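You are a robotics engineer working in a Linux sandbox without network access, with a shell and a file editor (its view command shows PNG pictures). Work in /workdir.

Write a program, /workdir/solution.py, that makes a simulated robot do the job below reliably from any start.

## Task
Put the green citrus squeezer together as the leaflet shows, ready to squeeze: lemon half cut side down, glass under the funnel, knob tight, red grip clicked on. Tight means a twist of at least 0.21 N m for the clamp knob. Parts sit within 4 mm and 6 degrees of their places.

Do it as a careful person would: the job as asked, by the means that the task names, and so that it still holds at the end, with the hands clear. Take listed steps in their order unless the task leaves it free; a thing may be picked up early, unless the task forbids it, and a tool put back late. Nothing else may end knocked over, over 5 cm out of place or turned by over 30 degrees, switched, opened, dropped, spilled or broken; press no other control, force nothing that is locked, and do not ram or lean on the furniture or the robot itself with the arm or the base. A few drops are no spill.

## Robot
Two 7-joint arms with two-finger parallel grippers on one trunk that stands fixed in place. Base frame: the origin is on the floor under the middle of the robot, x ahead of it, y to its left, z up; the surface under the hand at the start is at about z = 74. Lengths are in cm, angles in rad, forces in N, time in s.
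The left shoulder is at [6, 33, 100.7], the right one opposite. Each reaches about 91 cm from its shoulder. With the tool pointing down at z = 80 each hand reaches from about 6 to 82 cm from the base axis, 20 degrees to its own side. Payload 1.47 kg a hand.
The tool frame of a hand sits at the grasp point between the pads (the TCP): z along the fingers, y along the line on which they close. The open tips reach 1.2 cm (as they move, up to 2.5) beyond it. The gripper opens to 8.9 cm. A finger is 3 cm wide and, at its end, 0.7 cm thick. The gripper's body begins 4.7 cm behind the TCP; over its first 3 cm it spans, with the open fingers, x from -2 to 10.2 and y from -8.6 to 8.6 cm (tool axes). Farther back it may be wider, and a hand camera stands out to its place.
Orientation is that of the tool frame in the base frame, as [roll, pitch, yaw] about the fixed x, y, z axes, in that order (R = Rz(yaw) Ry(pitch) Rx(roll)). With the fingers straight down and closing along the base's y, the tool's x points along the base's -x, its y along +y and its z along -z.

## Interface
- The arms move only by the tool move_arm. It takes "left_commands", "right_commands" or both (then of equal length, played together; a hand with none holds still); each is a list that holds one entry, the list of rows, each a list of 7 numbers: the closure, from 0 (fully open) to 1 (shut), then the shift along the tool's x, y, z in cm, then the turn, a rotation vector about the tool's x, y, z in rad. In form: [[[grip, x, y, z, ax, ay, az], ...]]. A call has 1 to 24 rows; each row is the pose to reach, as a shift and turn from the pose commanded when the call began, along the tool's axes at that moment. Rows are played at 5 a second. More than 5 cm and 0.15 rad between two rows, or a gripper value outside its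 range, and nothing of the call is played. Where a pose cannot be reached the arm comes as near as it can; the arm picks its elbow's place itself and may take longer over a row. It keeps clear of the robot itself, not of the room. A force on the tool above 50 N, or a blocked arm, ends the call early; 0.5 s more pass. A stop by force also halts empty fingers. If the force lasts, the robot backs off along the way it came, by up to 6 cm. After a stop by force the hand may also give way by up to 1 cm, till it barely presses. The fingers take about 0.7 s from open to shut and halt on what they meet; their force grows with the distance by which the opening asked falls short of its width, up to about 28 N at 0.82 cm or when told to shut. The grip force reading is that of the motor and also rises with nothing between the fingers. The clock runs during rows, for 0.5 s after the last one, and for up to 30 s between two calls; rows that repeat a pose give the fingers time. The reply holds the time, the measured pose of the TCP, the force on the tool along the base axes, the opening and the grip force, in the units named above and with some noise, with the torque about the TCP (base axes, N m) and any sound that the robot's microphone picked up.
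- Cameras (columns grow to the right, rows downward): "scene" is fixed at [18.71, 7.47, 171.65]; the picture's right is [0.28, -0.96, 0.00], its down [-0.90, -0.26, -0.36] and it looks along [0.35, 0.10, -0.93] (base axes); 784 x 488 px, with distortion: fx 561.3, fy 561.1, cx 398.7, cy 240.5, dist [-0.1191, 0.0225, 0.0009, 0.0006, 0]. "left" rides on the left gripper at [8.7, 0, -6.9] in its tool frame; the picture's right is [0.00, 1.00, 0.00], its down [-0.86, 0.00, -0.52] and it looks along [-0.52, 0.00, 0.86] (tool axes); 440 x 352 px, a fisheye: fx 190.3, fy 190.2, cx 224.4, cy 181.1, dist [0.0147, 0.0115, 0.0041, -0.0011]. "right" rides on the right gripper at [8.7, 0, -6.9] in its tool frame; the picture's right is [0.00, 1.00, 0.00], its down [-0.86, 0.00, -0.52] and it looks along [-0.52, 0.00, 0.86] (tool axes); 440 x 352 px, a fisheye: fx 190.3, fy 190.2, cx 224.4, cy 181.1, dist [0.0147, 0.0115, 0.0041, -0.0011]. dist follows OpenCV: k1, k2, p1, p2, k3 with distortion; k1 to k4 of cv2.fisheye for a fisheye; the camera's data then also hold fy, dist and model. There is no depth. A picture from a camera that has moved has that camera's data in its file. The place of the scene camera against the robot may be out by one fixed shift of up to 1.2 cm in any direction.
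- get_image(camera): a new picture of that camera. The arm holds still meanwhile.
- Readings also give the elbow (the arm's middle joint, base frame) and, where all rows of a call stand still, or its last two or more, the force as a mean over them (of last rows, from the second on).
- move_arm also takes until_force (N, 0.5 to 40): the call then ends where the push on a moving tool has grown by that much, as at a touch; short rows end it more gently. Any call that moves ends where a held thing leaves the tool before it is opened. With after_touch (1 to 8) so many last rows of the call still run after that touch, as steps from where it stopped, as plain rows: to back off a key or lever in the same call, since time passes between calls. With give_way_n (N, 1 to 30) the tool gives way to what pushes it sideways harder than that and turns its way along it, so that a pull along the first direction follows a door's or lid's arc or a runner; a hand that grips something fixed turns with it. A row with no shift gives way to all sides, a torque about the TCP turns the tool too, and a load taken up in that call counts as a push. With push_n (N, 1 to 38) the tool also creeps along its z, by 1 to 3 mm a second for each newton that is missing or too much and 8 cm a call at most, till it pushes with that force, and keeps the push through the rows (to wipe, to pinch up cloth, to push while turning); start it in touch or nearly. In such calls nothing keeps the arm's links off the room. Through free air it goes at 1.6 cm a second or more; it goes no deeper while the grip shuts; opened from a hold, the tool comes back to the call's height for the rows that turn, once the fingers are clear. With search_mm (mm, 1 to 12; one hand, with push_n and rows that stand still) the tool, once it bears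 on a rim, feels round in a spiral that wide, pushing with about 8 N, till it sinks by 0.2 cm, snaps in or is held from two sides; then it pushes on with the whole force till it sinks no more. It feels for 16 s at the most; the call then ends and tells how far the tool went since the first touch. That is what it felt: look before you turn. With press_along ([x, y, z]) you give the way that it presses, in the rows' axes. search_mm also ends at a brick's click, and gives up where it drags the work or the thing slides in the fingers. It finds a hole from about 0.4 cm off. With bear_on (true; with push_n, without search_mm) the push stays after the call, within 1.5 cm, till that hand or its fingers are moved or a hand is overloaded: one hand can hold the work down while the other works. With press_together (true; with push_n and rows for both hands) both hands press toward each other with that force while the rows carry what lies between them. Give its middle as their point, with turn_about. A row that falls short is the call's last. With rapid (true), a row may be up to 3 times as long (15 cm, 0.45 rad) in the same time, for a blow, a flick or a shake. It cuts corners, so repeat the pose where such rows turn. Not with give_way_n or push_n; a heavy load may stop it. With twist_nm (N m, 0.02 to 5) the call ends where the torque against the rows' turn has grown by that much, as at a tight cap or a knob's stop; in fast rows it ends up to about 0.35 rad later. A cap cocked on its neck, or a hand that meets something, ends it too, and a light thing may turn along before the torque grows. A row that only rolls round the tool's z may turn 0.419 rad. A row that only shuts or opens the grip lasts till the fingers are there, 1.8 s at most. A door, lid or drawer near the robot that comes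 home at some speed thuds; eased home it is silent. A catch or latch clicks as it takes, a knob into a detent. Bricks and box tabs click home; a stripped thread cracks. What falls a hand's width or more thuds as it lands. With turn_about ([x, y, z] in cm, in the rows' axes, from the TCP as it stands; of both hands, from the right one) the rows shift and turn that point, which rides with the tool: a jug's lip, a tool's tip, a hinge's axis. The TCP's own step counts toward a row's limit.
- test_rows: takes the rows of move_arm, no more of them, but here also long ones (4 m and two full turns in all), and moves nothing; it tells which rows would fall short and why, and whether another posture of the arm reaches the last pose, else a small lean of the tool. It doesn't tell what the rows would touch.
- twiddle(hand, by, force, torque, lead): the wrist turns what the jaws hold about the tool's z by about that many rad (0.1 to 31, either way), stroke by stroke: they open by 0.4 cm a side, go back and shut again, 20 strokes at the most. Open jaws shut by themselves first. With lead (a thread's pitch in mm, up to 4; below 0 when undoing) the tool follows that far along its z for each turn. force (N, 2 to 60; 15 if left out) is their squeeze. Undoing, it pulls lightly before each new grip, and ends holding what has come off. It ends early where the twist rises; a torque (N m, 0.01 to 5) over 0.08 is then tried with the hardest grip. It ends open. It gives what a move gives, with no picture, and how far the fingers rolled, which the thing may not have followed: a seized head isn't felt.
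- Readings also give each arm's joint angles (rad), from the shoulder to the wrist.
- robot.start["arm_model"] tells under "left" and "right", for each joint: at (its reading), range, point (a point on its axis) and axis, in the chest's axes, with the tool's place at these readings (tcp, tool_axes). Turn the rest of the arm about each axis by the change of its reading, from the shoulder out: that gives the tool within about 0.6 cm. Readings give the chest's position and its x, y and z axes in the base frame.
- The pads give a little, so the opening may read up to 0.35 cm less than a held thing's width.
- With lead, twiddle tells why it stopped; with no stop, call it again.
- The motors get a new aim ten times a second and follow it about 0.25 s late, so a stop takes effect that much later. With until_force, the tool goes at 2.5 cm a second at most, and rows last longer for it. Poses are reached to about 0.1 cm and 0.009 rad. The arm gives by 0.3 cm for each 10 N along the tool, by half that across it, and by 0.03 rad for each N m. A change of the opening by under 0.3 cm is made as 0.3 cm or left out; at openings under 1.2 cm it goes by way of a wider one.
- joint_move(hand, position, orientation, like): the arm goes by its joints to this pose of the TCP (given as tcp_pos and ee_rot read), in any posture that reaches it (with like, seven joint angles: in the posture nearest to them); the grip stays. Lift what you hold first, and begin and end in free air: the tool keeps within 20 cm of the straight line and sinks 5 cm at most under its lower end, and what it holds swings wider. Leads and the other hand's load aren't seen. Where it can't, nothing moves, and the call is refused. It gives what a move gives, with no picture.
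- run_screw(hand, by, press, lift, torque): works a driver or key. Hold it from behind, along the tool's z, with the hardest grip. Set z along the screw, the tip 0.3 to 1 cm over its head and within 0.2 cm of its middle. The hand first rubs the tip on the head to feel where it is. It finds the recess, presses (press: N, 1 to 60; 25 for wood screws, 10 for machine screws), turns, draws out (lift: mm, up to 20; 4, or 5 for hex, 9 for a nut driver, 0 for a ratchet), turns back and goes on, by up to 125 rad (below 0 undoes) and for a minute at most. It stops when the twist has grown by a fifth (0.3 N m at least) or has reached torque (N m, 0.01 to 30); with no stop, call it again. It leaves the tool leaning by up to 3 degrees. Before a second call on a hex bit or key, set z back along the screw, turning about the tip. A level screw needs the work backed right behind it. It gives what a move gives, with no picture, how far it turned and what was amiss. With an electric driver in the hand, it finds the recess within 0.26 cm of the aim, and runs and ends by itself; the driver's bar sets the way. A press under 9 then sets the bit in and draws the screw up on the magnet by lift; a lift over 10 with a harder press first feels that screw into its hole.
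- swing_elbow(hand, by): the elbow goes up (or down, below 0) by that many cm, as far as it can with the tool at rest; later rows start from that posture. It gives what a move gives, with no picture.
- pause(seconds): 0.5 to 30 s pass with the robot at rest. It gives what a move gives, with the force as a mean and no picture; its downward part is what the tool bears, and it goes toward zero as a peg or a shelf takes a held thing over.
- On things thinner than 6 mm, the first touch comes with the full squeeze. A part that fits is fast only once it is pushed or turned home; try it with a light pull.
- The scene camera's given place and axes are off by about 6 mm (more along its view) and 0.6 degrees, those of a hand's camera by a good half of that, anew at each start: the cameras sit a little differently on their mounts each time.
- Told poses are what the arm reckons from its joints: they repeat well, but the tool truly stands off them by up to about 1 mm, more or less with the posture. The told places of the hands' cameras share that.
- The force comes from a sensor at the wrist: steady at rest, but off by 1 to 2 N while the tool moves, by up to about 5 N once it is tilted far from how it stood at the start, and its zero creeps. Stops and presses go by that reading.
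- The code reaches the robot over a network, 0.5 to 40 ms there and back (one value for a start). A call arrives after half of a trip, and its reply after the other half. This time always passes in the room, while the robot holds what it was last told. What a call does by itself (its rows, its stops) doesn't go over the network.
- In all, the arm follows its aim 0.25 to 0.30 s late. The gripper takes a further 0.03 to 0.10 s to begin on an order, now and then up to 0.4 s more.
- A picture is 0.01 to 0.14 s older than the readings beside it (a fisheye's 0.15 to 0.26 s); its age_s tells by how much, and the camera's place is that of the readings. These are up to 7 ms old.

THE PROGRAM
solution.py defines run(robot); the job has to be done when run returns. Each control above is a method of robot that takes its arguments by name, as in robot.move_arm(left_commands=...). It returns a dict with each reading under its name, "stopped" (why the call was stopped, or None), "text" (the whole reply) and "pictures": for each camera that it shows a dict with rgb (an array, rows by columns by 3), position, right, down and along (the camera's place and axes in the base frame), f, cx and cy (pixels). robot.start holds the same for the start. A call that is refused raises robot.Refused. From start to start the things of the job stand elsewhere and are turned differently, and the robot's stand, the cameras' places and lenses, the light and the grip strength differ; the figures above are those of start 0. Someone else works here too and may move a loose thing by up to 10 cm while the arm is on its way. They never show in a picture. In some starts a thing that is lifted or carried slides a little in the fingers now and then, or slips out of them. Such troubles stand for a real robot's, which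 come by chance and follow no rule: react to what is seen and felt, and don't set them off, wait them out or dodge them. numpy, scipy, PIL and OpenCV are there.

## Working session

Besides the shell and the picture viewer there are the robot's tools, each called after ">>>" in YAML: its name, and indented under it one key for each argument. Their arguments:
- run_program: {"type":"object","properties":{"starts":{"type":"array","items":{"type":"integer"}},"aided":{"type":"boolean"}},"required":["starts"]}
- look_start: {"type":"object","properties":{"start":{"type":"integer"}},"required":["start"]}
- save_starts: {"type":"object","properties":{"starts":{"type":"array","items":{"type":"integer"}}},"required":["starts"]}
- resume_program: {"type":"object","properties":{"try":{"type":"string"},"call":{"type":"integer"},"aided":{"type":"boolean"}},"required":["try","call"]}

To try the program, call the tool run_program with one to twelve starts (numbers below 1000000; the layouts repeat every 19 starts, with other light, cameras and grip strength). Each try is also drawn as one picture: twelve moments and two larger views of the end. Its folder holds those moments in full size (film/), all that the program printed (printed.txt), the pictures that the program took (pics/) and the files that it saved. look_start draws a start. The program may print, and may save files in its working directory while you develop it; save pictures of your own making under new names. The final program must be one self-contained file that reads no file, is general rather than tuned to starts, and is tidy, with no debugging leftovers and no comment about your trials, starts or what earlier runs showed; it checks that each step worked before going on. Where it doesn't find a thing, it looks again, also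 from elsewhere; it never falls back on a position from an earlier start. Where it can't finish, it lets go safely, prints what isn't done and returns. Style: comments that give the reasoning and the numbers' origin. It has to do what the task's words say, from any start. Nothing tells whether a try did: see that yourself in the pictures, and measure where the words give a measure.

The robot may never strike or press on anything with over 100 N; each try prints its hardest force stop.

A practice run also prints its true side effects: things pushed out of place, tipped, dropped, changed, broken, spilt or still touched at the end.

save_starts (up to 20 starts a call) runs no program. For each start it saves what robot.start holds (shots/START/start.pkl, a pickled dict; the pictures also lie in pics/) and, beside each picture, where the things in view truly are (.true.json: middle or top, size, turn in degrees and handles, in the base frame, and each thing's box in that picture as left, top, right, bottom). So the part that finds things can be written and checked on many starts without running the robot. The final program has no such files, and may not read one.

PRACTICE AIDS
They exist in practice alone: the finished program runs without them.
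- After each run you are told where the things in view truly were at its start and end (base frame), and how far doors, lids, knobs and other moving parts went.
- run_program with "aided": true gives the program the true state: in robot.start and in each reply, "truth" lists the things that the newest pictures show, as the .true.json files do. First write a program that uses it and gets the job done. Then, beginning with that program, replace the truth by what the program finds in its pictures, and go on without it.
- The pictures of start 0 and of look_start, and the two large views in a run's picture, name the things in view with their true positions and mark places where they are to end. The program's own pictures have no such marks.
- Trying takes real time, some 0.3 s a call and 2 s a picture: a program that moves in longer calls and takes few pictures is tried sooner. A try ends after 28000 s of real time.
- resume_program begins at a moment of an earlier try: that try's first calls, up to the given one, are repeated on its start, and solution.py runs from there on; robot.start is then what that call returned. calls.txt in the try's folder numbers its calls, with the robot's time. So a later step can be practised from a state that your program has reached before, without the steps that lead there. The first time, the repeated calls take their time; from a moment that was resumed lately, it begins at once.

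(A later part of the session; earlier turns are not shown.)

```bash
cd /workdir && wc -l src/*.py && cat src/45_top.py
```

```text
    89 src/10_geom.py
   183 src/20_shape.py
   245 src/30_parts.py
   264 src/40_vision.py
   368 src/45_top.py
   215 src/50_arm.py
   208 src/55_grasps.py
    99 src/60_body.py
   139 src/80_mover.py
   269 src/85_watcher.py
   585 src/90_job.py
  2664 total


# ---------------------------------------------------------------- finding
# A picture is laid out on the table's plane. The table is plain, so whatever
# differs from it there is a thing, and a shape's silhouette tells which.

CELL = 0.25
GRID = np.stack(np.meshgrid(np.arange(24, 100, CELL), np.arange(-56, 76, CELL), TABLE, indexing="ij"), -1)[:, :, 0]


def cell_of(point):
    return np.rint((np.asarray(point)[..., :2] - GRID[0, 0, :2]) / CELL).astype(int)


def grown(mask, cm):
    """The mask made wider by so many cm, or narrower below 0."""
    n = 2 * int(round(abs(cm) / CELL)) + 1
    change = cv2.dilate if cm > 0 else cv2.erode
    return change(mask.astype(np.uint8), cv2.getStructuringElement(cv2.MORPH_ELLIPSE, (n, n))) > 0


def patches(mask, least):
    """The connected parts of a mask that cover more than so many square cm."""
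    labels = ndimage.label(mask)[0]
    return [labels == k for k in np.flatnonzero(np.bincount(labels.ravel()) * CELL ** 2 > least) if k]


def cut(image, corner, size):
    """A window of a map, with zeros beyond the map's border."""
    move = np.float32([[1, 0, -corner[1]], [0, 1, -corner[0]]])
    return cv2.warpAffine(image, move, (int(size[1]), int(size[0])), flags=cv2.INTER_NEAREST)


def ramp(values, none, full):
    return np.clip((values - none) / (full - none), 0, 1).astype(np.float32)


def surface(colour, plain, sample):
    """Follow the light and shade of the surface that the sample cells show: its colour, and where it lies bare."""
    usual = np.median(colour[sample], 0)
    likely = bare = plain & (np.abs(colour - usual) < (0.6, 0.035, 0.05)).all(2)
    for _ in range(3):
        weight = bare.astype(np.float32)[..., None]
        ground = cv2.GaussianBlur(colour * weight, (0, 0), 8) + 0.002 * usual
        ground /= cv2.GaussianBlur(weight, (0, 0), 8)[..., None] + 0.002
        bare = likely & (np.abs(colour - ground) < (0.08, 0.02, 0.03)).all(2)
    return ground, bare


def paints(contrast, rough):
    """How well each cell fits each colour. The contrasts are logarithms; shadows darken the table by up to 0.3."""
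    light, red, yellow = contrast.transpose(2, 0, 1)
    maps = dict(green=ramp(red, -0.09, -0.16), red=ramp(red, 0.2, 0.36), yellow=ramp(yellow, 0.2, 0.45))
    grey = 1 - np.max(list(maps.values()), 0)
    maps["odd"] = np.max([ramp(light, -0.28, -0.45), ramp(light, 0.08, 0.16), ramp(red, -0.007, -0.016),
                          ramp(yellow, -0.014, -0.03), ramp(rough, 10, 18), 1 - grey], 0)
    maps["black"] = grey * ramp(light, -0.5, -0.78)
    maps["steel"] = grey * maps["odd"] * (1 - 0.4 * ramp(light, -0.8, -1.1))
    maps["clear"] = grey * ramp(red, -0.005, -0.013) * ramp(light, -0.45, -0.25) * ramp(yellow, -0.07, -0.04)
    return maps


class TopView:
    def __init__(self, picture):
        self.picture, self.eye = picture, picture.frame[:3, 3]
        uv, coarse = picture.project(GRID), GRID[::4, ::4]
        covered = picture.hidden(coarse.reshape(-1, 3), picture.loads).reshape(coarse.shape[:2])
        # Pixels per cm along the line of sight, where they are fewest.
        sharpness = picture.data["f"] * (self.eye[2] - TABLE) / ((GRID - self.eye) ** 2).sum(2)
        self.sharpness = np.float32(sharpness).clip(0, 9)
        self.seen = picture.inside(uv, 6) & (self.sharpness > 2.2) & ~grown(covered.repeat(4, 0).repeat(4, 1), 1)
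        self.open = self.seen
        smooth, dx, dy = picture.slopes
        rgb = picture.sample(smooth, uv) + 10
        r, g, b = np.log(rgb).transpose(2, 0, 1)
        colour = cv2.GaussianBlur(np.dstack([(r + g + b) / 3, r - g, g - b]), (0, 0), 0.8)
        rough = cv2.blur(picture.sample(np.sqrt((dx * dx + dy * dy).mean(2)), uv) / rgb.mean(2), (3, 3))
        # The work table is what most of the ground ahead of the robot shows.
        ahead = self.seen & (np.abs(GRID[..., :2] - (60, 20)) < (18, 42)).all(2)
        ahead = ahead if ahead.any() else ~ahead
        rough /= np.percentile(rough[ahead], 35) + 1e-6
        plain = self.seen & (rough < 2.2)
        ground, bare = surface(colour, plain, ahead & (rough < 2.2))
        # Its edge is a line that parts it from a floor of much the same colour, which shows only near the robot.
        self.table = np.zeros(self.seen.shape, bool)
        for cells in patches(grown(bare, -0.25), 100):
            self.table |= cells & (GRID[cells][:, 0].max() > 50)
        # A part may also stand on the paler table that joins it on the right; the leaflet, as pale, is all farther off.
        paler = plain & (colour[..., 0] > ground[..., 0] - 0.1) & (colour[..., 2] < ground[..., 2] - 0.06)
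        for cells in sorted((c for c in patches(paler, 100) if GRID[c][:, 0].min() < 60), key=np.sum)[-1:]:
            if GRID[cells][:, 1].mean() < 0:
                pale = surface(colour, plain & ~bare, cells)[0]
                nearer = ndimage.distance_transform_edt(~cells) < ndimage.distance_transform_edt(~self.table | cells)
                ground = np.where(nearer[..., None], pale, ground)
                self.table |= cells
        self.paints = {name: np.uint8(255 * paint) for name, paint in paints(colour - ground, rough).items()}

    def silhouette(self, shape, at):
        """The corner cell of a window round the shape, and the cells in it that the shape covers."""
        points = apply(at, shape.beads)
        reach = (self.eye[2] - TABLE) / np.maximum(self.eye[2] - points[:, 2:], 0.2 * (self.eye[2] - TABLE))
        cells = cell_of(self.eye + (points - self.eye) * reach)
        corner = np.clip(cells.min(0) - 9, 0, np.array(GRID.shape[:2]) - 1)
        end = np.maximum(cells.max(0) + 9, corner + 1)
        window, back = GRID[corner[0]:end[0], corner[1]:end[1]], inv(at)
        mask = shape.hides(apply(back, window.reshape(-1, 3)), apply(back, self.eye), 0)
        return corner, mask.reshape(window.shape[:2])

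    def explain(self, things, top):
        """Leave open only that part of the table's top which these things don't account for."""
        covered = np.zeros(self.seen.shape, bool)
        for thing in things:
            if thing.carrier is None and thing.kind != "other":
                shape = SILHOUETTES["glass"] if thing.kind == "glass" else thing.shape
                (i, j), mask = self.silhouette(shape, thing.pose)
                covered[i:i + mask.shape[0], j:j + mask.shape[1]] |= mask
        self.open = self.seen & top & ~grown(covered, 0.75)
        return self

    def worth(self, point, cells):
        """How good a view of this place these cells give, in pixels per cm."""
        return cut(self.sharpness * cells, cell_of(point) - 12, (25, 25)).mean()

    def overlap(self, kind, at, reach):
        """For each shift within reach (cells): the right colour in the silhouette, its area, that colour round it."""
        corner, mask = self.silhouette(SILHOUETTES[kind], at)
        size = np.array(mask.shape) + 2 * reach
        seen = cut(self.open.view(np.uint8), corner - reach, size).astype(np.float32)
        paint = cut(self.paints[PAINT.get(kind, "steel")], corner - reach, size) * seen / 255
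        rim = 0.3 * (grown(mask, 0.5) & ~mask) + (grown(mask, 1.75) & ~grown(mask, 0.5))
        # What can't be seen counts a little against the shape, so that it isn't found behind things.
        return [cv2.matchTemplate(image, np.float32(cells), cv2.TM_CCORR)
                for image, cells in ((paint, mask), (0.1 + 0.9 * seen, mask), (paint, rim))]


def table_top(views):
    """The cells of the tables, which stand square to the robot; one view alone may take some floor for table."""
    top = np.zeros(GRID.shape[:2], bool)
    agreed = np.sum([v.table for v in views], 0) > 0.4 * np.sum([v.seen for v in views], 0)
    for cells in patches(grown(agreed, -0.25), 150):
        columns = np.flatnonzero(cells.any(0))
        front = int(np.percentile(cells.argmax(0)[columns], 25))
        top[front:np.flatnonzero(cells.any(1))[-1], columns[0]:columns[-1]] = True
    return top


class Spot:
    """A patch of the table where something unexplained stands; slack is how far from its middle that may be."""

    def __init__(self, cells, maps, slack=1.5):
        self.cells, self.maps, self.slack, self.points = cells, maps, slack, GRID[cells]
        self.colours = {name: paint[cells].sum() * CELL ** 2 for name, paint in maps.items()}
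        self.middle = (self.points.min(0) + self.points.max(0)) / 2
        self.radius = np.linalg.norm(self.points - self.middle, axis=1).max()
        self.depths = CELL * ndimage.distance_transform_edt(cells)[cells]
        self.solid = self.depths.max() > 1.15  # thinner spots are shadows and the table's edge

    def pieces(self):
        """A wide spot is several things run together: pieces the size of the rod, round its thickest places."""
        left, pieces = self.depths * (self.radius > 5), []
        while left.max() > 0.45 and len(pieces) < 8:
            middle = self.points[left.argmax()]
            pieces.append(Spot(self.cells & (np.linalg.norm(GRID - middle, axis=2) < 6), self.maps, 4))
            left = left * (np.linalg.norm(self.points - middle, axis=1) > 5)
        return pieces


def spots(views, known):
    """Patches that most views see covered: seen from elsewhere, a thing covers other table, but the same foot."""
    top = table_top(views)
    weights = [v.sharpness ** 2 * v.explain(known, top).open for v in views]
    total = 255 * (sum(weights) + 1e-3)
    mean = {name: sum(w * v.paints[name] for w, v in zip(weights, views)) / total for name in views[0].paints}
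    return [Spot(cells, mean) for cells in patches(grown(grown(grown(mean["odd"] > 0.55, -0.25), 0.75), -0.5), 2)]


def placings(kind, spot, rest):
    """The ways in which a part may rest like that with its middle on a spot, and the step in yaw between them."""
    period = np.pi / 4 if kind == "knob" and on_end(rest) else np.pi if kind in (*LENGTHS, "rod") else 2 * np.pi
    count = 1 if spins(kind, rest) else int(np.ceil(period / (0.21 if kind == "rod" else 0.4)))
    poses = [yawed(k * period / count, TABLE * EZ) @ rest for k in range(count)]
    middle = SILHOUETTES[kind].ball[0]
    return [shifted(at, (spot.middle - apply(at, middle)) * (1, 1, 0)) for at in poses], period / count


def likeness(kind, at, views, reach):
    """The best overlap (0 to 1) of silhouette and colour within reach cm of the pose, and the pose that has it."""
    cells = int(reach / CELL)
    inside, area, round_it = np.sum([v.overlap(kind, at, cells) for v in views], 0)
    score = inside / (area + 1) * inside / (inside + round_it + 1)
    best = np.unravel_index(score.argmax(), score.shape)
    return float(score[best]), shifted(at, np.r_[(np.array(best) - cells) * CELL, 0])


def spun(kind, at, angle):
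    """A resting part turned about the upright through its middle."""
    return turned_about(at, apply(at, SILHOUETTES[kind].ball[0]), EZ * angle)


def fit(kind, rest, spot, views, known):
    """The part that would explain a spot best, and how well: the overlap of its silhouette times its edges' support."""
    size, painted = SILHOUETTES[kind].ball[1], spot.colours[PAINT.get(kind, "steel")]
    if painted < 0.15 * size ** 2 or spot.radius < (0.8 if kind == "rod" else 0.35) * size:
        return 0.0, None
    worths = np.array([v.worth(spot.middle, v.open) for v in views])
    views = [views[i] for i in np.argsort(-worths)[:4] if worths[i] >= 0.5 * worths.max()]
    pictures = [v.picture for v in views]
    reach = min(abs(spot.radius - size) + spot.slack, 8)
    poses, step = placings(kind, spot, rest)
    rough = sorted((likeness(kind, at, views[:2], reach) for at in poses), key=lambda r: -r[0])
    found = [(0.0, None)]
    tried = rough if kind == "lemon" else rough[:3]  # its silhouette hardly tells which way it leans
    for at in [at for score, at in tried if score > max(0.3, 0.85 * rough[0][0])]:
        turns = (0,) if spins(kind, rest) else np.arange(-2, 3) * step / 5
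        thing = Thing(kind, max((likeness(kind, spun(kind, at, a), views, 1) for a in turns), key=lambda r: r[0])[1])
        if kind == "rod":
            edges = rod_ends(thing, pictures)
        elif may_lean(thing):
            for shift, turn in ((0.4, 0.13), (0.2, 0.06)):
                edges = 0.8 * measure(on_table(thing, shift, turn), pictures, known)  # such freedom flatters a fit
        else:
            edges = measure(on_table(thing, 0.3, step / 4), pictures, known)
        found.append((edges * likeness(kind, thing.pose, views, 0.25)[0], thing))
    return max(found, key=lambda f: f[0])


def rod_ends(rod, pictures):
    """Slide the rod, and turn it end for end, to where its middle line changes at its ends and at the collar's.

    Its long edges are of no use: the polished steel mirrors the table. Returns how clear the changes are (0 to 1).
    """
    along = np.arange(-25, 10 * ROD_LENGTH + 26) / 10
    strip = np.stack(np.meshgrid((0.0,), (-0.25, 0, 0.25), along, indexing="ij"), -1)[0]
    strip[..., 0] -= 0.35  # the top of the rod
    change = np.zeros(len(along))
    for picture in pictures:
        colour = np.log(picture.sample(picture.slopes[0], picture.project(apply(rod.pose, strip))) + 10)
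        step = np.linalg.norm(ndimage.gaussian_filter1d(colour, 2, axis=1, order=1), axis=2).mean(0)
        change += step / (step + 3 * np.median(step) + 1e-6) / len(pictures)
    marks = np.array([0, ROD_STUB, ROD_COLLAR, ROD_LENGTH])
    clear, slide, turned = max((np.interp(slide + ends, along, change).mean(), slide, turned)
                               for slide in np.arange(-10, 11) / 10
                               for turned, ends in enumerate((marks, ROD_LENGTH - marks)))
    rod.pose = shifted(rod.pose, slide * rod.pose[:3, 2] * (1, 1, 0))
    rod.pose = spun("rod", rod.pose, np.pi * turned)
    return clear


def identify(kinds, places, views, known, dropped):
    """Share the spots out among the wanted kinds so that the fits are best in sum; returns (score, thing) pairs."""
    fits = {}
    for kind in set(kinds):
        ways = rests(kind)[:None if dropped else 1]
        fits[kind] = [max((fit(kind, rest, spot, views, known) for rest in ways), key=lambda f: f[0])
                      for spot in places]
    table = np.array([[score for score, _ in fits[kind]] for kind in kinds]).reshape(len(kinds), len(places))
    shared = [fits[kinds[i]][j] for i, j in zip(*linear_sum_assignment(-table ** 2)) if table[i, j] > 0]
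    found = []
    for score, thing in sorted(shared, key=lambda f: -f[0]):
        if all(np.linalg.norm((thing.middle - t.middle)[:2]) > 2.5 for _, t in found):  # two spots, one thing
            found.append((score, thing))
    return found


def hole_vote(part, pictures, others):
    """Above 0 where the pictures show the part's hole at the end where its pose has it, below 0 where at the other."""
    ring, vote = np.array([heading(a) for a in np.arange(8) * np.pi / 4]), 0.0
    for picture, (z, outward) in product(pictures, ((0, -1), (LENGTHS[part.kind], 1))):
        points = apply(part.pose, np.stack([0.25 * ring, 0.88 * ring]) + z * EZ)
        ray, uv = picture.frame[:3, 3] - points.mean((0, 1)), picture.project(points)
        sharpness = picture.data["f"] * outward * (part.pose[:3, 2] @ ray) / (ray @ ray)
        hidden = picture.hidden(points.reshape(-1, 3), [t for t in others if t is not part]).any()
        if sharpness > 1.5 and picture.inside(uv).all() and not hidden:
            middle, wall = np.median(picture.sample(picture.slopes[0], uv)[..., 0], 1)
            vote += outward * sharpness ** 2 * (middle / (wall + 1) - 0.77)  # a hole has 0.3 to 0.7 of the wall's light
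    return vote


def floor_vote(part, pictures, others):
    """The same for dish and strainer: seen aslant, an upright one shows where its floor meets its far wall."""
    foot, vote = pose((*part.pose[:2, 3], TABLE + 0.27)), 0.0
    for picture in pictures:
        x, y, _ = ray = foot[:3, 3] - picture.frame[:3, 3]
        corners, arc = polygon(FLOORS[part.kind], 24, np.arctan2(y, x) - np.pi / 4)[:7], Shape()
        for a, b in zip(corners, corners[1:]):
            arc.line((*a, 0), (*b, 0))
        share, seen = support(Thing("floor", foot, shape=arc), [picture], [t for t in others if t is not part], 1.5)
        if seen > 10 and picture.data["f"] * np.hypot(x, y) / (ray @ ray) > 4:  # pixels for each cm of the wall
            vote += share - 0.3
    return vote * part.pose[2, 2]


def face(part, pictures, others):
    """Turn a part's pose end for end if the pictures say so; tells whether it did."""
    wrong = (floor_vote if part.kind in FLOORS else hole_vote)(part, pictures, others) < 0
    if wrong:
        part.pose = part.pose @ end_for_end(part.kind)
    return wrong


def find_parts(kinds, views, known, dropped):
    """The scores of the parts that are found, by part.

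    Once a part is accounted for, one close beside it has a spot of its own; in the last round spots are cut up.
    """
    found, left = {}, list(kinds)
    for cut_up in (False, False, True):
        places = spots(views, known + list(found)) if left else []
        places = [piece for spot in places for piece in spot.pieces()] if cut_up else places
        for score, part in identify(left, places, views, known + list(found), dropped):
            if score > (0.3 if cut_up else 0.25) * CLEARNESS[part.kind]:
                found[part] = score
                left.remove(part.kind)
    return found


def clutter(views, known):
    """Whatever else stands about, as heaps that are the higher the wider they are."""
    heaps, skins = Shape(), cKDTree(np.vstack([apply(t.pose, t.shape.skin)[:, :2] for t in known]))
    for spot in spots(views, known):
        if spot.solid and np.median(skins.query(spot.points[:, :2])[0]) > 2:  # nearer than that it is a thing's shadow
            heaps.skin = np.vstack([heaps.skin, spot.points + np.minimum(1 + 3.4 * spot.depths, 11)[:, None] * EZ])
    heaps.points = np.zeros((1, 3))
    return Thing("other", np.eye(4), shape=heaps)


def find_stand(views, shape=SHAPES["stand"]):
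    """The stand as the newest view that shows it well has it. One view alone needs no calibration.

    Parts on the stand cover half its green foot, so the colour only proposes places and the edges decide.
    """
    for view in views[::-1]:
        found = [(0.0, None)]
        for spot in (s for s in spots([view], []) if s.colours["green"] > 25):
            poses, step = placings("stand", spot, np.eye(4))
            rough = sorted((likeness("stand", at, [view], 8) for at in poses), key=lambda r: -r[0])
            for _, at in rough[:8]:
                stand = Thing("stand", at, shape=shape)
                for shift, turn in ((0.8, step / 3), (0.3, step / 8)):
                    edges = measure(on_table(stand, shift, turn), [view.picture], [])
                if likeness("stand", stand.pose, [view], 0.25)[0] > 0.7 * rough[0][0] > 0.15:
                    found.append((edges, stand))
        score, stand = max(found, key=lambda f: f[0])
        if score > 0.48:
            return Thing("stand", stand.pose)
    return None


def find_leaflet(views):
    """The leaflet's foot is a straight line of 42 cm, with table before it and at its ends, and none behind it."""
    table = grown(np.any([v.table for v in views], 0), 0.75)
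    covered = np.float32(np.any([v.seen for v in views], 0) * np.where(table, -1, 1))
    x, y = np.meshgrid(np.arange(-56, 57) * CELL, np.arange(-112, 113) * CELL, indexing="ij")
    found = []
    for yaw in np.radians(np.arange(-20, 21, 2)):
        deep, wide = x * np.cos(yaw) + y * np.sin(yaw), np.abs(y * np.cos(yaw) - x * np.sin(yaw))
        zones = ((deep > 0) & (deep < 7) & (wide < 21), (deep < 0) & (deep > -3) & (wide < 21),
                 (deep > 0) & (deep < 4) & (wide > 21) & (wide < 26))
        pattern = sum(share * zone / zone.sum() for share, zone in zip((0.5, -0.3, -0.2), zones))
        score = cv2.filter2D(covered, -1, np.float32(pattern), borderType=cv2.BORDER_CONSTANT)
        best = np.unravel_index(score.argmax(), score.shape)
        found.append((score[best], yaw, *GRID[best][:2]))
    score, yaw, x, y = max(found)
    if score < 0.55:
        return None
    leaflet = Thing("leaflet", yawed(yaw, (x, y, TABLE)))
    leaflet.edges = measure(on_table(leaflet, 0.5, 0.015), [v.picture for v in views], []); leaflet.score=score
    return leaflet
```

```bash
cd /workdir && cat src/40_vision.py
```

```text
# ---------------------------------------------------------------- seeing
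# A thing is measured by laying its outline over pictures and moving it until
# the outline sits on the pictures' edges.

class Camera:
    def __init__(self, name):
        self.name = name
        self.fix = np.eye(4)  # where the camera truly sits, seen from its told pose


class Picture:
    def __init__(self, data, camera, tools, gaps, arms):
        self.camera, self.data, self.gaps, self.arms = camera, data, dict(gaps), arms
        axes = np.array([data["right"], data["down"], data["along"]]).T
        self.told = pose(data["position"], Rotation.from_matrix(axes).as_matrix())
        self.tools = {**tools, camera.name: self.told @ inv(CAMERA_MOUNT)}
        self.rgb, self.loads = np.asarray(data["rgb"]), []

    @property
    def frame(self):
        return self.told @ self.camera.fix

    @property
    @lru_cache(10)
    def slopes(self):
        """The smoothed picture and its change per pixel along the columns and the rows."""
        smooth = cv2.GaussianBlur(self.rgb.astype(np.float32), (0, 0), 0.6)
        return smooth, cv2.Scharr(smooth, -1, 1, 0) / 32, cv2.Scharr(smooth, -1, 0, 1) / 32

    def pixels(self, c):
        """Pixels of points given in the camera's own axes, by OpenCV's fisheye model."""
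        d, r = self.data, np.hypot(c[..., 0], c[..., 1]) + 1e-9
        t = np.arctan2(r, c[..., 2])
        scale = t * np.polyval([*d["dist"][3::-1], 1], np.minimum(t * t, 2)) / r
        return np.stack([d["f"] * c[..., 0] * scale + d["cx"], d["fy"] * c[..., 1] * scale + d["cy"]], -1)

    def project(self, points):
        return self.pixels(apply(inv(self.frame), points))

    def inside(self, uv, border=3):
        rows, columns = self.rgb.shape[:2]
        framed = (np.abs(uv - (columns / 2, rows / 2)) < (columns / 2 - border, rows / 2 - border)).all(-1)
        radius = np.linalg.norm(uv - (self.data["cx"], self.data["cy"]), axis=-1)
        return framed & (radius < 1.12 * self.data["f"] - border)  # the lens lights a circle only

    def placed(self, thing):
        return thing.pose if thing.carrier is None else self.tools[thing.carrier] @ thing.pose

    def hidden(self, points, things=(), fingers=True):
        """Which points (base frame) lie behind other things or behind the robot."""
        eye = self.frame[:3, 3]
        covers = [(t.shape, self.placed(t)) for t in things]
        if fingers:
            covers += [(hand_shape(round(self.gaps[h], 1)), self.tools[h]) for h in HANDS]
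        out = np.zeros(len(points), bool)
        for shape, at in covers:
            back = inv(at)
            out |= shape.hides(apply(back, points), apply(back, eye), -0.06)
        for middle, radius in ((b[:3], b[3]) for b in self.arms[other(self.camera.name)] if b[3] > 2):
            rays = eye - points
            t = np.clip(((middle - points) * rays).sum(1) / (rays * rays).sum(1), 0, 1)
            out |= np.linalg.norm(points + t[:, None] * rays - middle, axis=1) < radius
        return out

    def sample(self, image, uv):
        uv = uv.astype(np.float32)
        return cv2.remap(image, uv[..., 0], uv[..., 1], cv2.INTER_LINEAR, borderMode=cv2.BORDER_REPLICATE)

    def edges_across(self, uv, normals, reach):
        """Edges met along each normal: offsets in half pixels, their quality (0 to 1) and their exact offsets."""
        steps = np.arange(-np.ceil(reach) - 2, np.ceil(reach) + 2.1, 0.5)
        tangents = np.c_[-normals[:, 1], normals[:, 0]]
        line = uv[:, None] + steps[:, None] * normals[:, None]
        smooth, dx, dy = (sum(self.sample(image, line + k * tangents[:, None]) for k in (-1.3, 0, 1.3)) / 3
                          for image in self.slopes)
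        nx, ny = normals.T[:, :, None, None]
        across, along = np.linalg.norm(dx * nx + dy * ny, axis=2), np.linalg.norm(dy * nx - dx * ny, axis=2)
        before, after = np.roll(across, 1, 1), np.roll(across, -1, 1)
        peak = (across > before) & (across >= after)
        peak[:, [0, -1]] = False
        # An edge counts by its contrast over the grain, by running the right way,
        # and less beside a stronger one, where sharpening draws a false edge.
        quality = across ** 2 / (across ** 2 + (1.5 + 0.015 * smooth.mean(2)) ** 2)
        quality *= (across ** 2 / (across ** 2 + along ** 2 + 1e-6)) ** 2
        quality *= np.sqrt(across / (ndimage.maximum_filter1d(across, 11, axis=1) + 1e-6))
        exact = steps + 0.25 * np.clip((before - after) / (before - 2 * across + after - 1e-6), -2, 2)
        return steps, quality * peak, exact


class Sighting:
    """The visible outline of one thing in one picture, and how it moves with the thing and the camera."""

    def __init__(self, thing, picture, others):
        self.thing, self.picture = thing, picture
        at = picture.placed(thing)
        points, tangents, weights = thing.shape.outline(apply(inv(at), picture.frame[:3, 3]))
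        world = apply(at, points)
        uv = picture.project(world)
        drawn = (picture.project(world + 0.01 * tangents @ at[:3, :3].T) - uv) / 0.01
        keep = picture.inside(uv) & ~picture.hidden(world, [t for t in others if t is not thing], thing.kind != "hand")
        self.points, self.uv = points[keep], uv[keep]
        self.normals = unit(np.c_[-drawn[keep, 1], drawn[keep, 0]])
        # Points that crowd within two pixels of each other share their evidence.
        self.weights = weights[keep] * np.minimum(1, np.linalg.norm(drawn[keep], axis=1) * thing.shape.step / 2)

    def linearised(self, pivot):
        """Pixels now, and their change along the normals with small moves of thing (about pivot) and camera."""
        picture, thing = self.picture, self.thing
        view = inv(picture.frame) @ picture.placed(thing) @ inv(thing.pose) @ pivot
        local = apply(inv(pivot) @ thing.pose, self.points)
        c = apply(view, local)
        uv = picture.pixels(c)
        rate = np.stack([((picture.pixels(c + 1e-3 * e) - uv) * self.normals).sum(1) / 1e-3 for e in np.eye(3)], 1)
        turned = rate @ view[:3, :3]
        return uv, np.c_[turned, np.cross(local, turned)], -np.c_[rate, np.cross(c, rate)]


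class Unknown:
    """A thing whose pose is in doubt by sigma (three shifts, three turns) along the axes of pivot."""

    def __init__(self, thing, sigma, pivot=None):
        self.thing, self.start = thing, thing.pose.copy()
        self.sigma = np.maximum(np.array(sigma, float), 1e-5)
        self.pivot = pose(thing.middle) if pivot is None else pivot
        self.x = np.zeros(6)

    def move(self, by):
        self.x = self.x + by
        self.thing.pose = self.pivot @ pose(self.x[:3], self.x[3:]) @ inv(self.pivot) @ self.start

    @property
    def moved_pivot(self):
        return self.pivot @ pose(self.x[:3])


def sightings(thing, pictures, others):
    found = [Sighting(thing, picture, others) for picture in pictures
             if thing.kind != "hand" or picture.camera.name == thing.carrier]
    return [s for s in found if len(s.points) >= 6]


def support(thing, pictures, others, tolerance=0.8):
    """The share of the visible outline that lies on edges, and how much outline is visible."""
    hit = total = 0.0
    for s in sightings(thing, pictures, others):
        _, quality, exact = s.picture.edges_across(s.uv, s.normals, 2)
        hit += s.weights @ (quality * np.exp(-0.5 * (exact / tolerance) ** 2)).max(1)
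        total += s.weights.sum()
    return hit / (total + 1e-6), total


def hunt(unknown, pictures, others, scale=1.0):
    """Try many poses within the doubt and take the one whose outline meets most edges."""
    sigma, tables = unknown.sigma * scale, []
    for s in sightings(unknown.thing, pictures, others):
        every = slice(None, None, 1 + len(s.points) // 160)
        rate = s.linearised(unknown.moved_pivot)[1][every]
        reach = min(24.0, 2 + 2.2 * np.linalg.norm(rate * sigma, axis=1).max())
        steps, quality, _ = s.picture.edges_across(s.uv[every], s.normals[every], reach)
        tables.append((rate, steps, quality * (s.weights[every] * every.step)[:, None], reach))
    if not tables:
        return
    draws = np.random.default_rng(0).normal(size=(700, 6))
    draws[0] = 0
    seeds = np.zeros((1, 6))
    for spread in (1.1, 0.4, 0.15):
        moves = (seeds[:, None] + draws[:700 // len(seeds)] * sigma * spread).reshape(-1, 6)
        score = np.zeros(len(moves))
        for rate, steps, quality, reach in tables:
            blur = 2 * max(0.7, reach * spread / 12)  # in half pixels
            kernel = np.exp(-0.5 * (np.arange(-int(3 * blur), int(3 * blur) + 1) / blur) ** 2)
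            near = ndimage.grey_dilation(np.log(quality + 1e-6), structure=np.log(kernel)[None], mode="nearest")
            index = np.clip(np.rint((moves @ rate.T - steps[0]) * 2).astype(int), 0, len(steps) - 1)
            score += np.exp(near)[np.arange(len(rate)), index].sum(1)
        score *= 1 - 0.004 * (((moves + unknown.x) / unknown.sigma) ** 2).sum(1)
        seeds = moves[np.argsort(-score)[:7]]
    unknown.move(seeds[0])


def nearest_edges(sighting, uv, width):
    """Offsets to the edges that lie within about width pixels of the outline, and how much each counts."""
    _, quality, exact = sighting.picture.edges_across(uv, sighting.normals, 2 * width)
    liking = quality * np.exp(-0.5 * (exact / width) ** 2)
    return exact[np.arange(len(uv)), liking.argmax(1)], sighting.weights * liking.max(1)


def own_fit(sighting, uv, width):
    """Offsets to where the outline was found in this picture alone; far-off finds count less."""
    offset = ((sighting.uv - uv) * sighting.normals).sum(1)
    return offset, sighting.weights / (1 + np.mean(offset ** 2) / width ** 2) ** 2


def adjust(unknowns, cameras, seen, match, width):
    """One least-squares step for several things at once and for the cameras' mounts; returns their covariance."""
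    # The mounts are told to be off by about 3 mm (more along the view) and 0.35 degrees.
    doubts = [u.sigma for u in unknowns] + [np.array([0.3, 0.3, 0.5, 0.007, 0.007, 0.007])] * len(cameras)
    state = [u.x for u in unknowns] + [np.r_[c.fix[:3, 3], rotvec(c.fix[:3, :3])] for c in cameras]
    normal = np.diag(np.concatenate(doubts) ** -2.0)
    pull = -normal @ np.concatenate(state)
    for i, s in seen:
        uv, rate, by_camera = s.linearised(unknowns[i].moved_pivot)
        offset, weight = match(s, uv, width)
        columns = np.arange(6 * i, 6 * i + 6)
        if s.picture.camera in cameras:
            j = 6 * (len(unknowns) + cameras.index(s.picture.camera))
            columns, rate = np.r_[columns, j:j + 6], np.c_[rate, by_camera]
        normal[np.ix_(columns, columns)] += rate.T @ (rate * weight[:, None])
        pull[columns] += rate.T @ (weight * offset)
    step = np.linalg.solve(normal, pull).reshape(-1, 6)
    for u, by in zip(unknowns, step):
        u.move(by)
    for camera, by in zip(cameras, step[len(unknowns):]):
        camera.fix = camera.fix @ pose(by[:3], by[3:])
    return np.linalg.inv(normal)


def polish(unknowns, pictures, others, cameras=(), widths=(1.6, 1.1, 0.8, 0.7)):
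    for k, width in enumerate(widths):
        if k % 2 == 0:
            seen = [(i, s) for i, u in enumerate(unknowns) for s in sightings(u.thing, pictures, others)]
        covariance = adjust(unknowns, cameras, seen, nearest_edges, width)
    return covariance


def calibrate(unknowns, pictures, others, cameras, doubt):
    """Find each outline in each picture by itself, then move things and mounts until all the finds agree."""
    seen = []
    for (i, u), picture in product(enumerate(unknowns), pictures):
        kept = u.thing.pose
        free = Unknown(u.thing, (doubt, doubt, doubt, 0.015, 0.015, 0.03))
        if sightings(u.thing, [picture], others) and measure(free, [picture], others) > 0.4:
            seen += [(i, s) for s in sightings(u.thing, [picture], others)]
        u.thing.pose = kept
    for width in (12, 6, 3, 2, 1.2, 0.8):
        adjust(unknowns, cameras, seen, own_fit, width)
    polish(unknowns, pictures, others, cameras, (1.3, 1.1, 0.9, 0.8, 0.7, 0.7))


def measure(unknown, pictures, others):
    """Find a thing within its doubt; returns the support for the pose that it then has."""
    hunt(unknown, pictures, others)
    hunt(unknown, pictures, others, 0.3)
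    polish([unknown], pictures, others)
    return support(unknown.thing, pictures, others)[0]


def may_lean(thing):
    """A fallen head is large enough to lie on a neighbour, and has edges enough to tell how it does."""
    return thing.kind == "head" and thing.pose[2, 2] < 0.9


def on_table(thing, shift, turn):
    """The doubt of a thing that rests on the table: the told heights are good to about 1 mm."""
    if may_lean(thing):
        return Unknown(thing, (shift, shift, shift, turn, turn, turn))
    return Unknown(thing, (shift, shift, 0.04, 0, 0, 0 if spins(thing.kind, thing.pose) else turn))


def open_fingers(hand):
    """The open fingers as a landmark: they tie a camera's mount to its tool."""
    fingers = Thing("hand", np.eye(4), hand, hand_shape(round(FULL_GAP, 1)))
    return Unknown(fingers, (0.04, 0.02, 0.04, 0, 0, 0), np.eye(4))
```

```bash
cd /workdir && cat src/85_watcher.py
```

```text
# ---------------------------------------------------------------- keeping track

class Moved(Stuck):
    """Things aren't where they were thought to be."""

    def __init__(self, things):
        super().__init__(" and ".join(f"the {t.kind}" for t in things) + " not where expected")
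        self.things = things


class Blocked(Moved):
    """The way to a part is barred: it, or a thing near it, may be elsewhere by now."""


class Nudged(Stuck):
    """The stand is a few mm from where it was measured."""


class Watcher(Mover):
    """Finds the things of the job and keeps track of them."""

    def __init__(self, robot):
        super().__init__(robot)
        self.stand = self.others = self.top = None
        self.fitted = []
        self.jolted = False  # the stand may have been nudged since it was measured
        self.vain_searches = 0  # after each, the views are taken from elsewhere

    def snap(self, name):
        picture = super().snap(name)
        picture.loads = [Thing(t.kind, t.pose, t.carrier) for t in self.things if t.carrier]
        return picture

    def overviews(self, turn=0.0):
        """Four views from above all that stands on the table; between them they show the arms' whole reach."""
        for hand, (x, y, azimuth) in product(HANDS, ((52, 32, -0.7), (56, 6, -1.0))):
            target = np.array([x, y * side(hand), TABLE])
            for picture in self.look(hand, target, 41, self.radial(hand, target) + (azimuth + turn) * side(hand), 0):
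                yield TopView(picture)

    def hand_for(self, point):
        """The hand on that side, unless it is full."""
        hand = HANDS[int(point[1] < 5)]
        return other(hand) if self.load(hand) else hand

    def closer_views(self, points, distance=23, turn=0.0):
        """Two views of each group of these points."""
        points = np.array(points)
        while len(points):
            near = np.linalg.norm(points[:, None, :2] - points[:, :2], axis=2) < 15
            group = near[near.sum(1).argmax()]
            target = np.r_[(points[group].min(0) + points[group].max(0))[:2] / 2, TABLE + 1]
            points, hand = points[~group], self.hand_for(target)
            for azimuth in (0.5 + turn, 1.8 + turn):
                for picture in self.look(hand, target, distance, self.radial(hand, target) + azimuth * side(hand), 0):
                    yield TopView(picture)

    def survey(self):
        """Find stand and leaflet from above, learn on the stand how the cameras sit, then find the parts."""
        for hand in HANDS:
            self.line(hand, shifted(self.tool(hand), max(0, CLEAR_HEIGHT + 4 - self.tool(hand)[2, 3]) * EZ))
        for turn in (0.0, 0.0, 1.6, -1.2):
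            try:
                overviews, closer = self.find_landmarks(turn), self.learn_mounts()
                views = [TopView(view.picture) for view in overviews] + closer  # laid out anew with the true mounts
                break
            except Stuck:
                self.note("TROUBLE", "survey")
                self.rise()
        else:
            raise Stuck("the stand wasn't found")
        for leaflet in (t for t in self.things if t.kind == "leaflet"):
            measure(on_table(leaflet, 0.7, 0.02), [v.picture for v in views], [self.stand])
        self.things += self.find([kind for kind, _, _ in STEPS], views)
        self.see_clutter(views)
        self.top = table_top(views)

    def rise(self, height=CLEAR_HEIGHT):
        """Take the hands up, feeling their way, as what stands near them isn't known."""
        for hand in HANDS:
            tool = self.tool(hand)
            if tool[2, 3] < height - 1:
                self.feel(hand, (height - tool[2, 3]) * unit(EZ - 0.3 * tool[:3, 2]), force=6)

    def find_landmarks(self, turn):
        unseen = Shape(1, 3).block(rectangle(30, 100, -50, 70), 0, 25, weight=0)
        self.things = [Thing("other", pose((0, 0, TABLE)), shape=unseen)]
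        for hand in HANDS:
            self.park(hand, afresh=True)
        views = list(self.overviews(turn))
        self.stand, leaflet = views and find_stand(views), views and find_leaflet(views)
        if not self.stand or not leaflet:
            raise Stuck("stand and leaflet aren't both in sight")
        for view in views:
            self.expect_stand(view.picture)
        self.things, self.others = [self.stand, leaflet], None
        self.wall = leaflet.pose[0, 3] + 17  # its strut needs that much table behind it
        self.see_clutter(views)
        return views

    def expect_stand(self, picture):
        """Before the mounts are known a picture may show the stand 1.5 cm off; beyond that it has been moved."""
        stand = Thing("stand", self.stand.pose)
        if measure(on_table(stand, 0.8, 0.04), [picture], []) < 0.3 and support(stand, [picture], [])[1] > 60:
            raise Moved([self.stand])

    @property
    def known(self):
        return [t for t in self.things if t is not self.others]

    def see_clutter(self, views):
        self.things, self.others = self.known, clutter(views, self.known)
        self.things.append(self.others)

    def learn_mounts(self):
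        """Each camera looks at the stand from four sides."""
        pictures, target = [], apply(self.stand.pose, (2.5, 0, 9))
        for hand, (azimuth, tilt) in product(HANDS[::-1], ((-1.5, 0), (-0.5, 0.5), (0.5, 0.1), (1.5, 0.5))):
            for picture in self.look(hand, target, 25, self.radial(hand, target) + azimuth * side(hand), tilt, 2.5):
                self.expect_stand(picture)
                pictures.append(picture)
        for camera in self.cameras.values():
            camera.fix = np.eye(4)
        calibrate([on_table(self.stand, 1, 0.05)] + [open_fingers(hand) for hand in HANDS], pictures, [self.stand],
                  list(self.cameras.values()), 0.6)
        agreeing = [p.camera.name for p in pictures if support(self.stand, [p], [])[0] > 0.42]
        self.note("calibrated", np.array([support(self.stand, [p], [])[0] for p in pictures]))
        if len(agreeing) < len(pictures) or min(map(agreeing.count, HANDS)) < 2:
            raise Stuck("the views of the stand don't agree")
        return [TopView(picture) for picture in pictures]

    def find(self, kinds, views, dropped=False):
        """Find parts in the views; go closer where they show a find dimly, or a spot that may be a missing part."""
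        def dim(place):
            return max(view.worth(place, view.seen) for view in views) < 4.5

        sure, left, visited = [], list(kinds), [np.zeros(3)]
        for _ in range(4):
            scores = find_parts(left, views, self.known + sure, dropped)
            found, places = sure + list(scores), [part.middle for part in scores]
            if len(found) < len(kinds):
                places += [spot.middle for spot in spots(views, self.known + found) if spot.radius < 12]
            places = [p for p in places if dim(p) and np.linalg.norm(p - visited, axis=1).min() > 6]
            if not places:
                break
            for part in (part for part, score in scores.items() if score > 0.4 and not dim(part.middle)):
                sure.append(part)
                left.remove(part.kind)
            views += self.closer_views(places)
            visited += places
        for part in found:
            if part.kind == "grip" or (part.kind == "knob" and dropped):
                face(part, [v.picture for v in views], self.known + found)
        return found

    def search(self, lost):
        """Find things anew: round where they were, then all over the table, then once more from other sides.

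        What isn't found is kept as clutter only; returns whether all were found.
        """
        if self.stand in lost:
            self.search_stand(nearby=False)
        self.rise(TABLE + 14)  # the fingers then pass over the head, the tallest part, wherever it now stands
        lost, flat = [t for t in lost if t is not self.stand], [t for t in lost if t.kind in FLOORS]
        self.things = [t for t in self.things if t not in lost]
        places, views, turn = [t.middle for t in lost], [], wrap(0.6 * self.vain_searches, 2.2)
        for more in (self.closer_views(places, 30, turn), self.overviews(turn),
                     self.closer_views(places, 25, turn - 1.6), self.overviews(turn + 1.6)):
            views += more if lost else ()
            for found in self.find([t.kind for t in lost], views, dropped=True) if lost and views else ():
                alike = [t for t in lost if t.kind == found.kind]
                thing = min(alike, key=lambda t: np.linalg.norm(t.middle - found.middle))
                thing.pose = found.pose
                lost.remove(thing)
                self.things.append(thing)
                heaps = self.others.shape
                apart = np.linalg.norm((heaps.skin - thing.middle)[:, :2], axis=1)
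                heaps.skin = heaps.skin[apart > thing.shape.ball[1] + 1]
        if lost and views:
            self.vain_searches += 1
            self.see_clutter(views)
        for part in (t for t in flat if t not in lost):
            face(part, self.inspect(part), self.things)
            self.note("faced", part.pose)
        return not lost

    def search_stand(self, nearby=True):
        """Measure the stand anew: from three sides where it stood, or else from high above."""
        if nearby:
            seen = self.built()
            pictures, doubt = self.inspect(self.stand, 25, (-1.2, 0, 1.2)), on_table(seen, 0.4, 0.04)
            score = measure(doubt, pictures, self.loose)
            self.note("restand", len(pictures), score, doubt.x[[0, 1, 5]])
            if score > 0.5:
                return self.move_stand(seen.pose)
        self.rise()
        reach = Shape(1, 2).lathe([(11, 0), (11, 24)], weight=0)  # all that the column may now stand in
        self.things.append(Thing("other", self.stand.pose, shape=reach))
        try:
            for turn in (0.0, -1.6, 1.2):
                stand = find_stand(list(self.closer_views([self.stand.middle], 41, turn)), self.built().shape)
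                if stand:
                    self.move_stand(stand.pose)
                    self.jolted = True
                    return
        finally:
            self.things.pop()
        raise Stuck("the stand is nowhere to be seen")

    def built(self):
        """The stand with what the fitted parts hide of it."""
        parts = [(t.shape, inv(self.stand.pose) @ t.pose) for t in self.fitted]
        return Thing("stand", self.stand.pose, shape=self.stand.shape.covered_by(parts))

    @property
    def loose(self):
        return [t for t in self.known if t is not self.stand and t not in self.fitted]

    def crowd(self, part):
        """The part, and the loose parts that a hand reaching for it could meet."""
        near = [t for t in self.loose if t.kind != "leaflet" and np.linalg.norm(t.middle - part.middle) < 10]
        return [part] + [t for t in near if t is not part]

    def move_stand(self, to):
        change, self.jolted = to @ inv(self.stand.pose), False
        for thing in [self.stand] + self.fitted:
            thing.pose = change @ thing.pose

    def check_stand(self, picture):
        """One picture measures the stand to about 2 mm: enough to tell that it has been moved or nudged."""
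        seen = Thing("stand", self.stand.pose)
        doubt = Unknown(seen, (0.3, 0.3, 0.02, 0, 0, 0.03), pose(seen.pose[:3, 3]))
        others = [t for t in self.things if t is not self.stand]
        score, (before, outline) = measure(doubt, [picture], others), support(self.stand, [picture], others)
        self.note("stand", before, score, outline, doubt.x[[0, 1, 5]])
        if outline > 60 and score < 0.35:
            raise Moved([self.stand])
        if outline > 60 and before < 0.6 * score and np.linalg.norm(doubt.x * (1, 1, 0, 0, 0, 6)) > 0.25:
            self.jolted = True
            raise Nudged("the stand has been nudged")

    def check_loose(self, picture, but):
        """Anything loose near the hand that the picture should show, and doesn't, may now stand in its way.

        In its place even the polished rod has 30 % of its outline on edges; chance gives an empty place up to 20 %.
        """
        gone = []
        for thing in self.loose + [self.stand]:
            if np.linalg.norm((thing.middle - but.middle)[:2]) < 22 and thing is not but and thing.kind != "leaflet":
                score, outline = support(thing, [picture], self.things, 1.5)
                self.note("  near", thing.kind, score, outline)
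                gone += [thing] * bool(outline > 40 and score < 0.29)
        if gone:
            raise Moved(gone)

    def note(self, *what):
        pass

    def inspect(self, thing, distance=20, azimuths=(-0.8, 0.8)):
        """Pictures of a thing from several sides, taken by the hand that is free and nearer."""
        target = thing.middle
        hands = sorted(HANDS, key=lambda h: (bool(self.load(h)), np.linalg.norm(self.tool(h)[:3, 3] - target)))
        pictures = []
        for hand, azimuth in product(hands, azimuths):
            if len(pictures) < len(azimuths):
                pictures += self.look(hand, target, distance, self.radial(hand, target) + azimuth * side(hand), 0.5)
        return pictures
```

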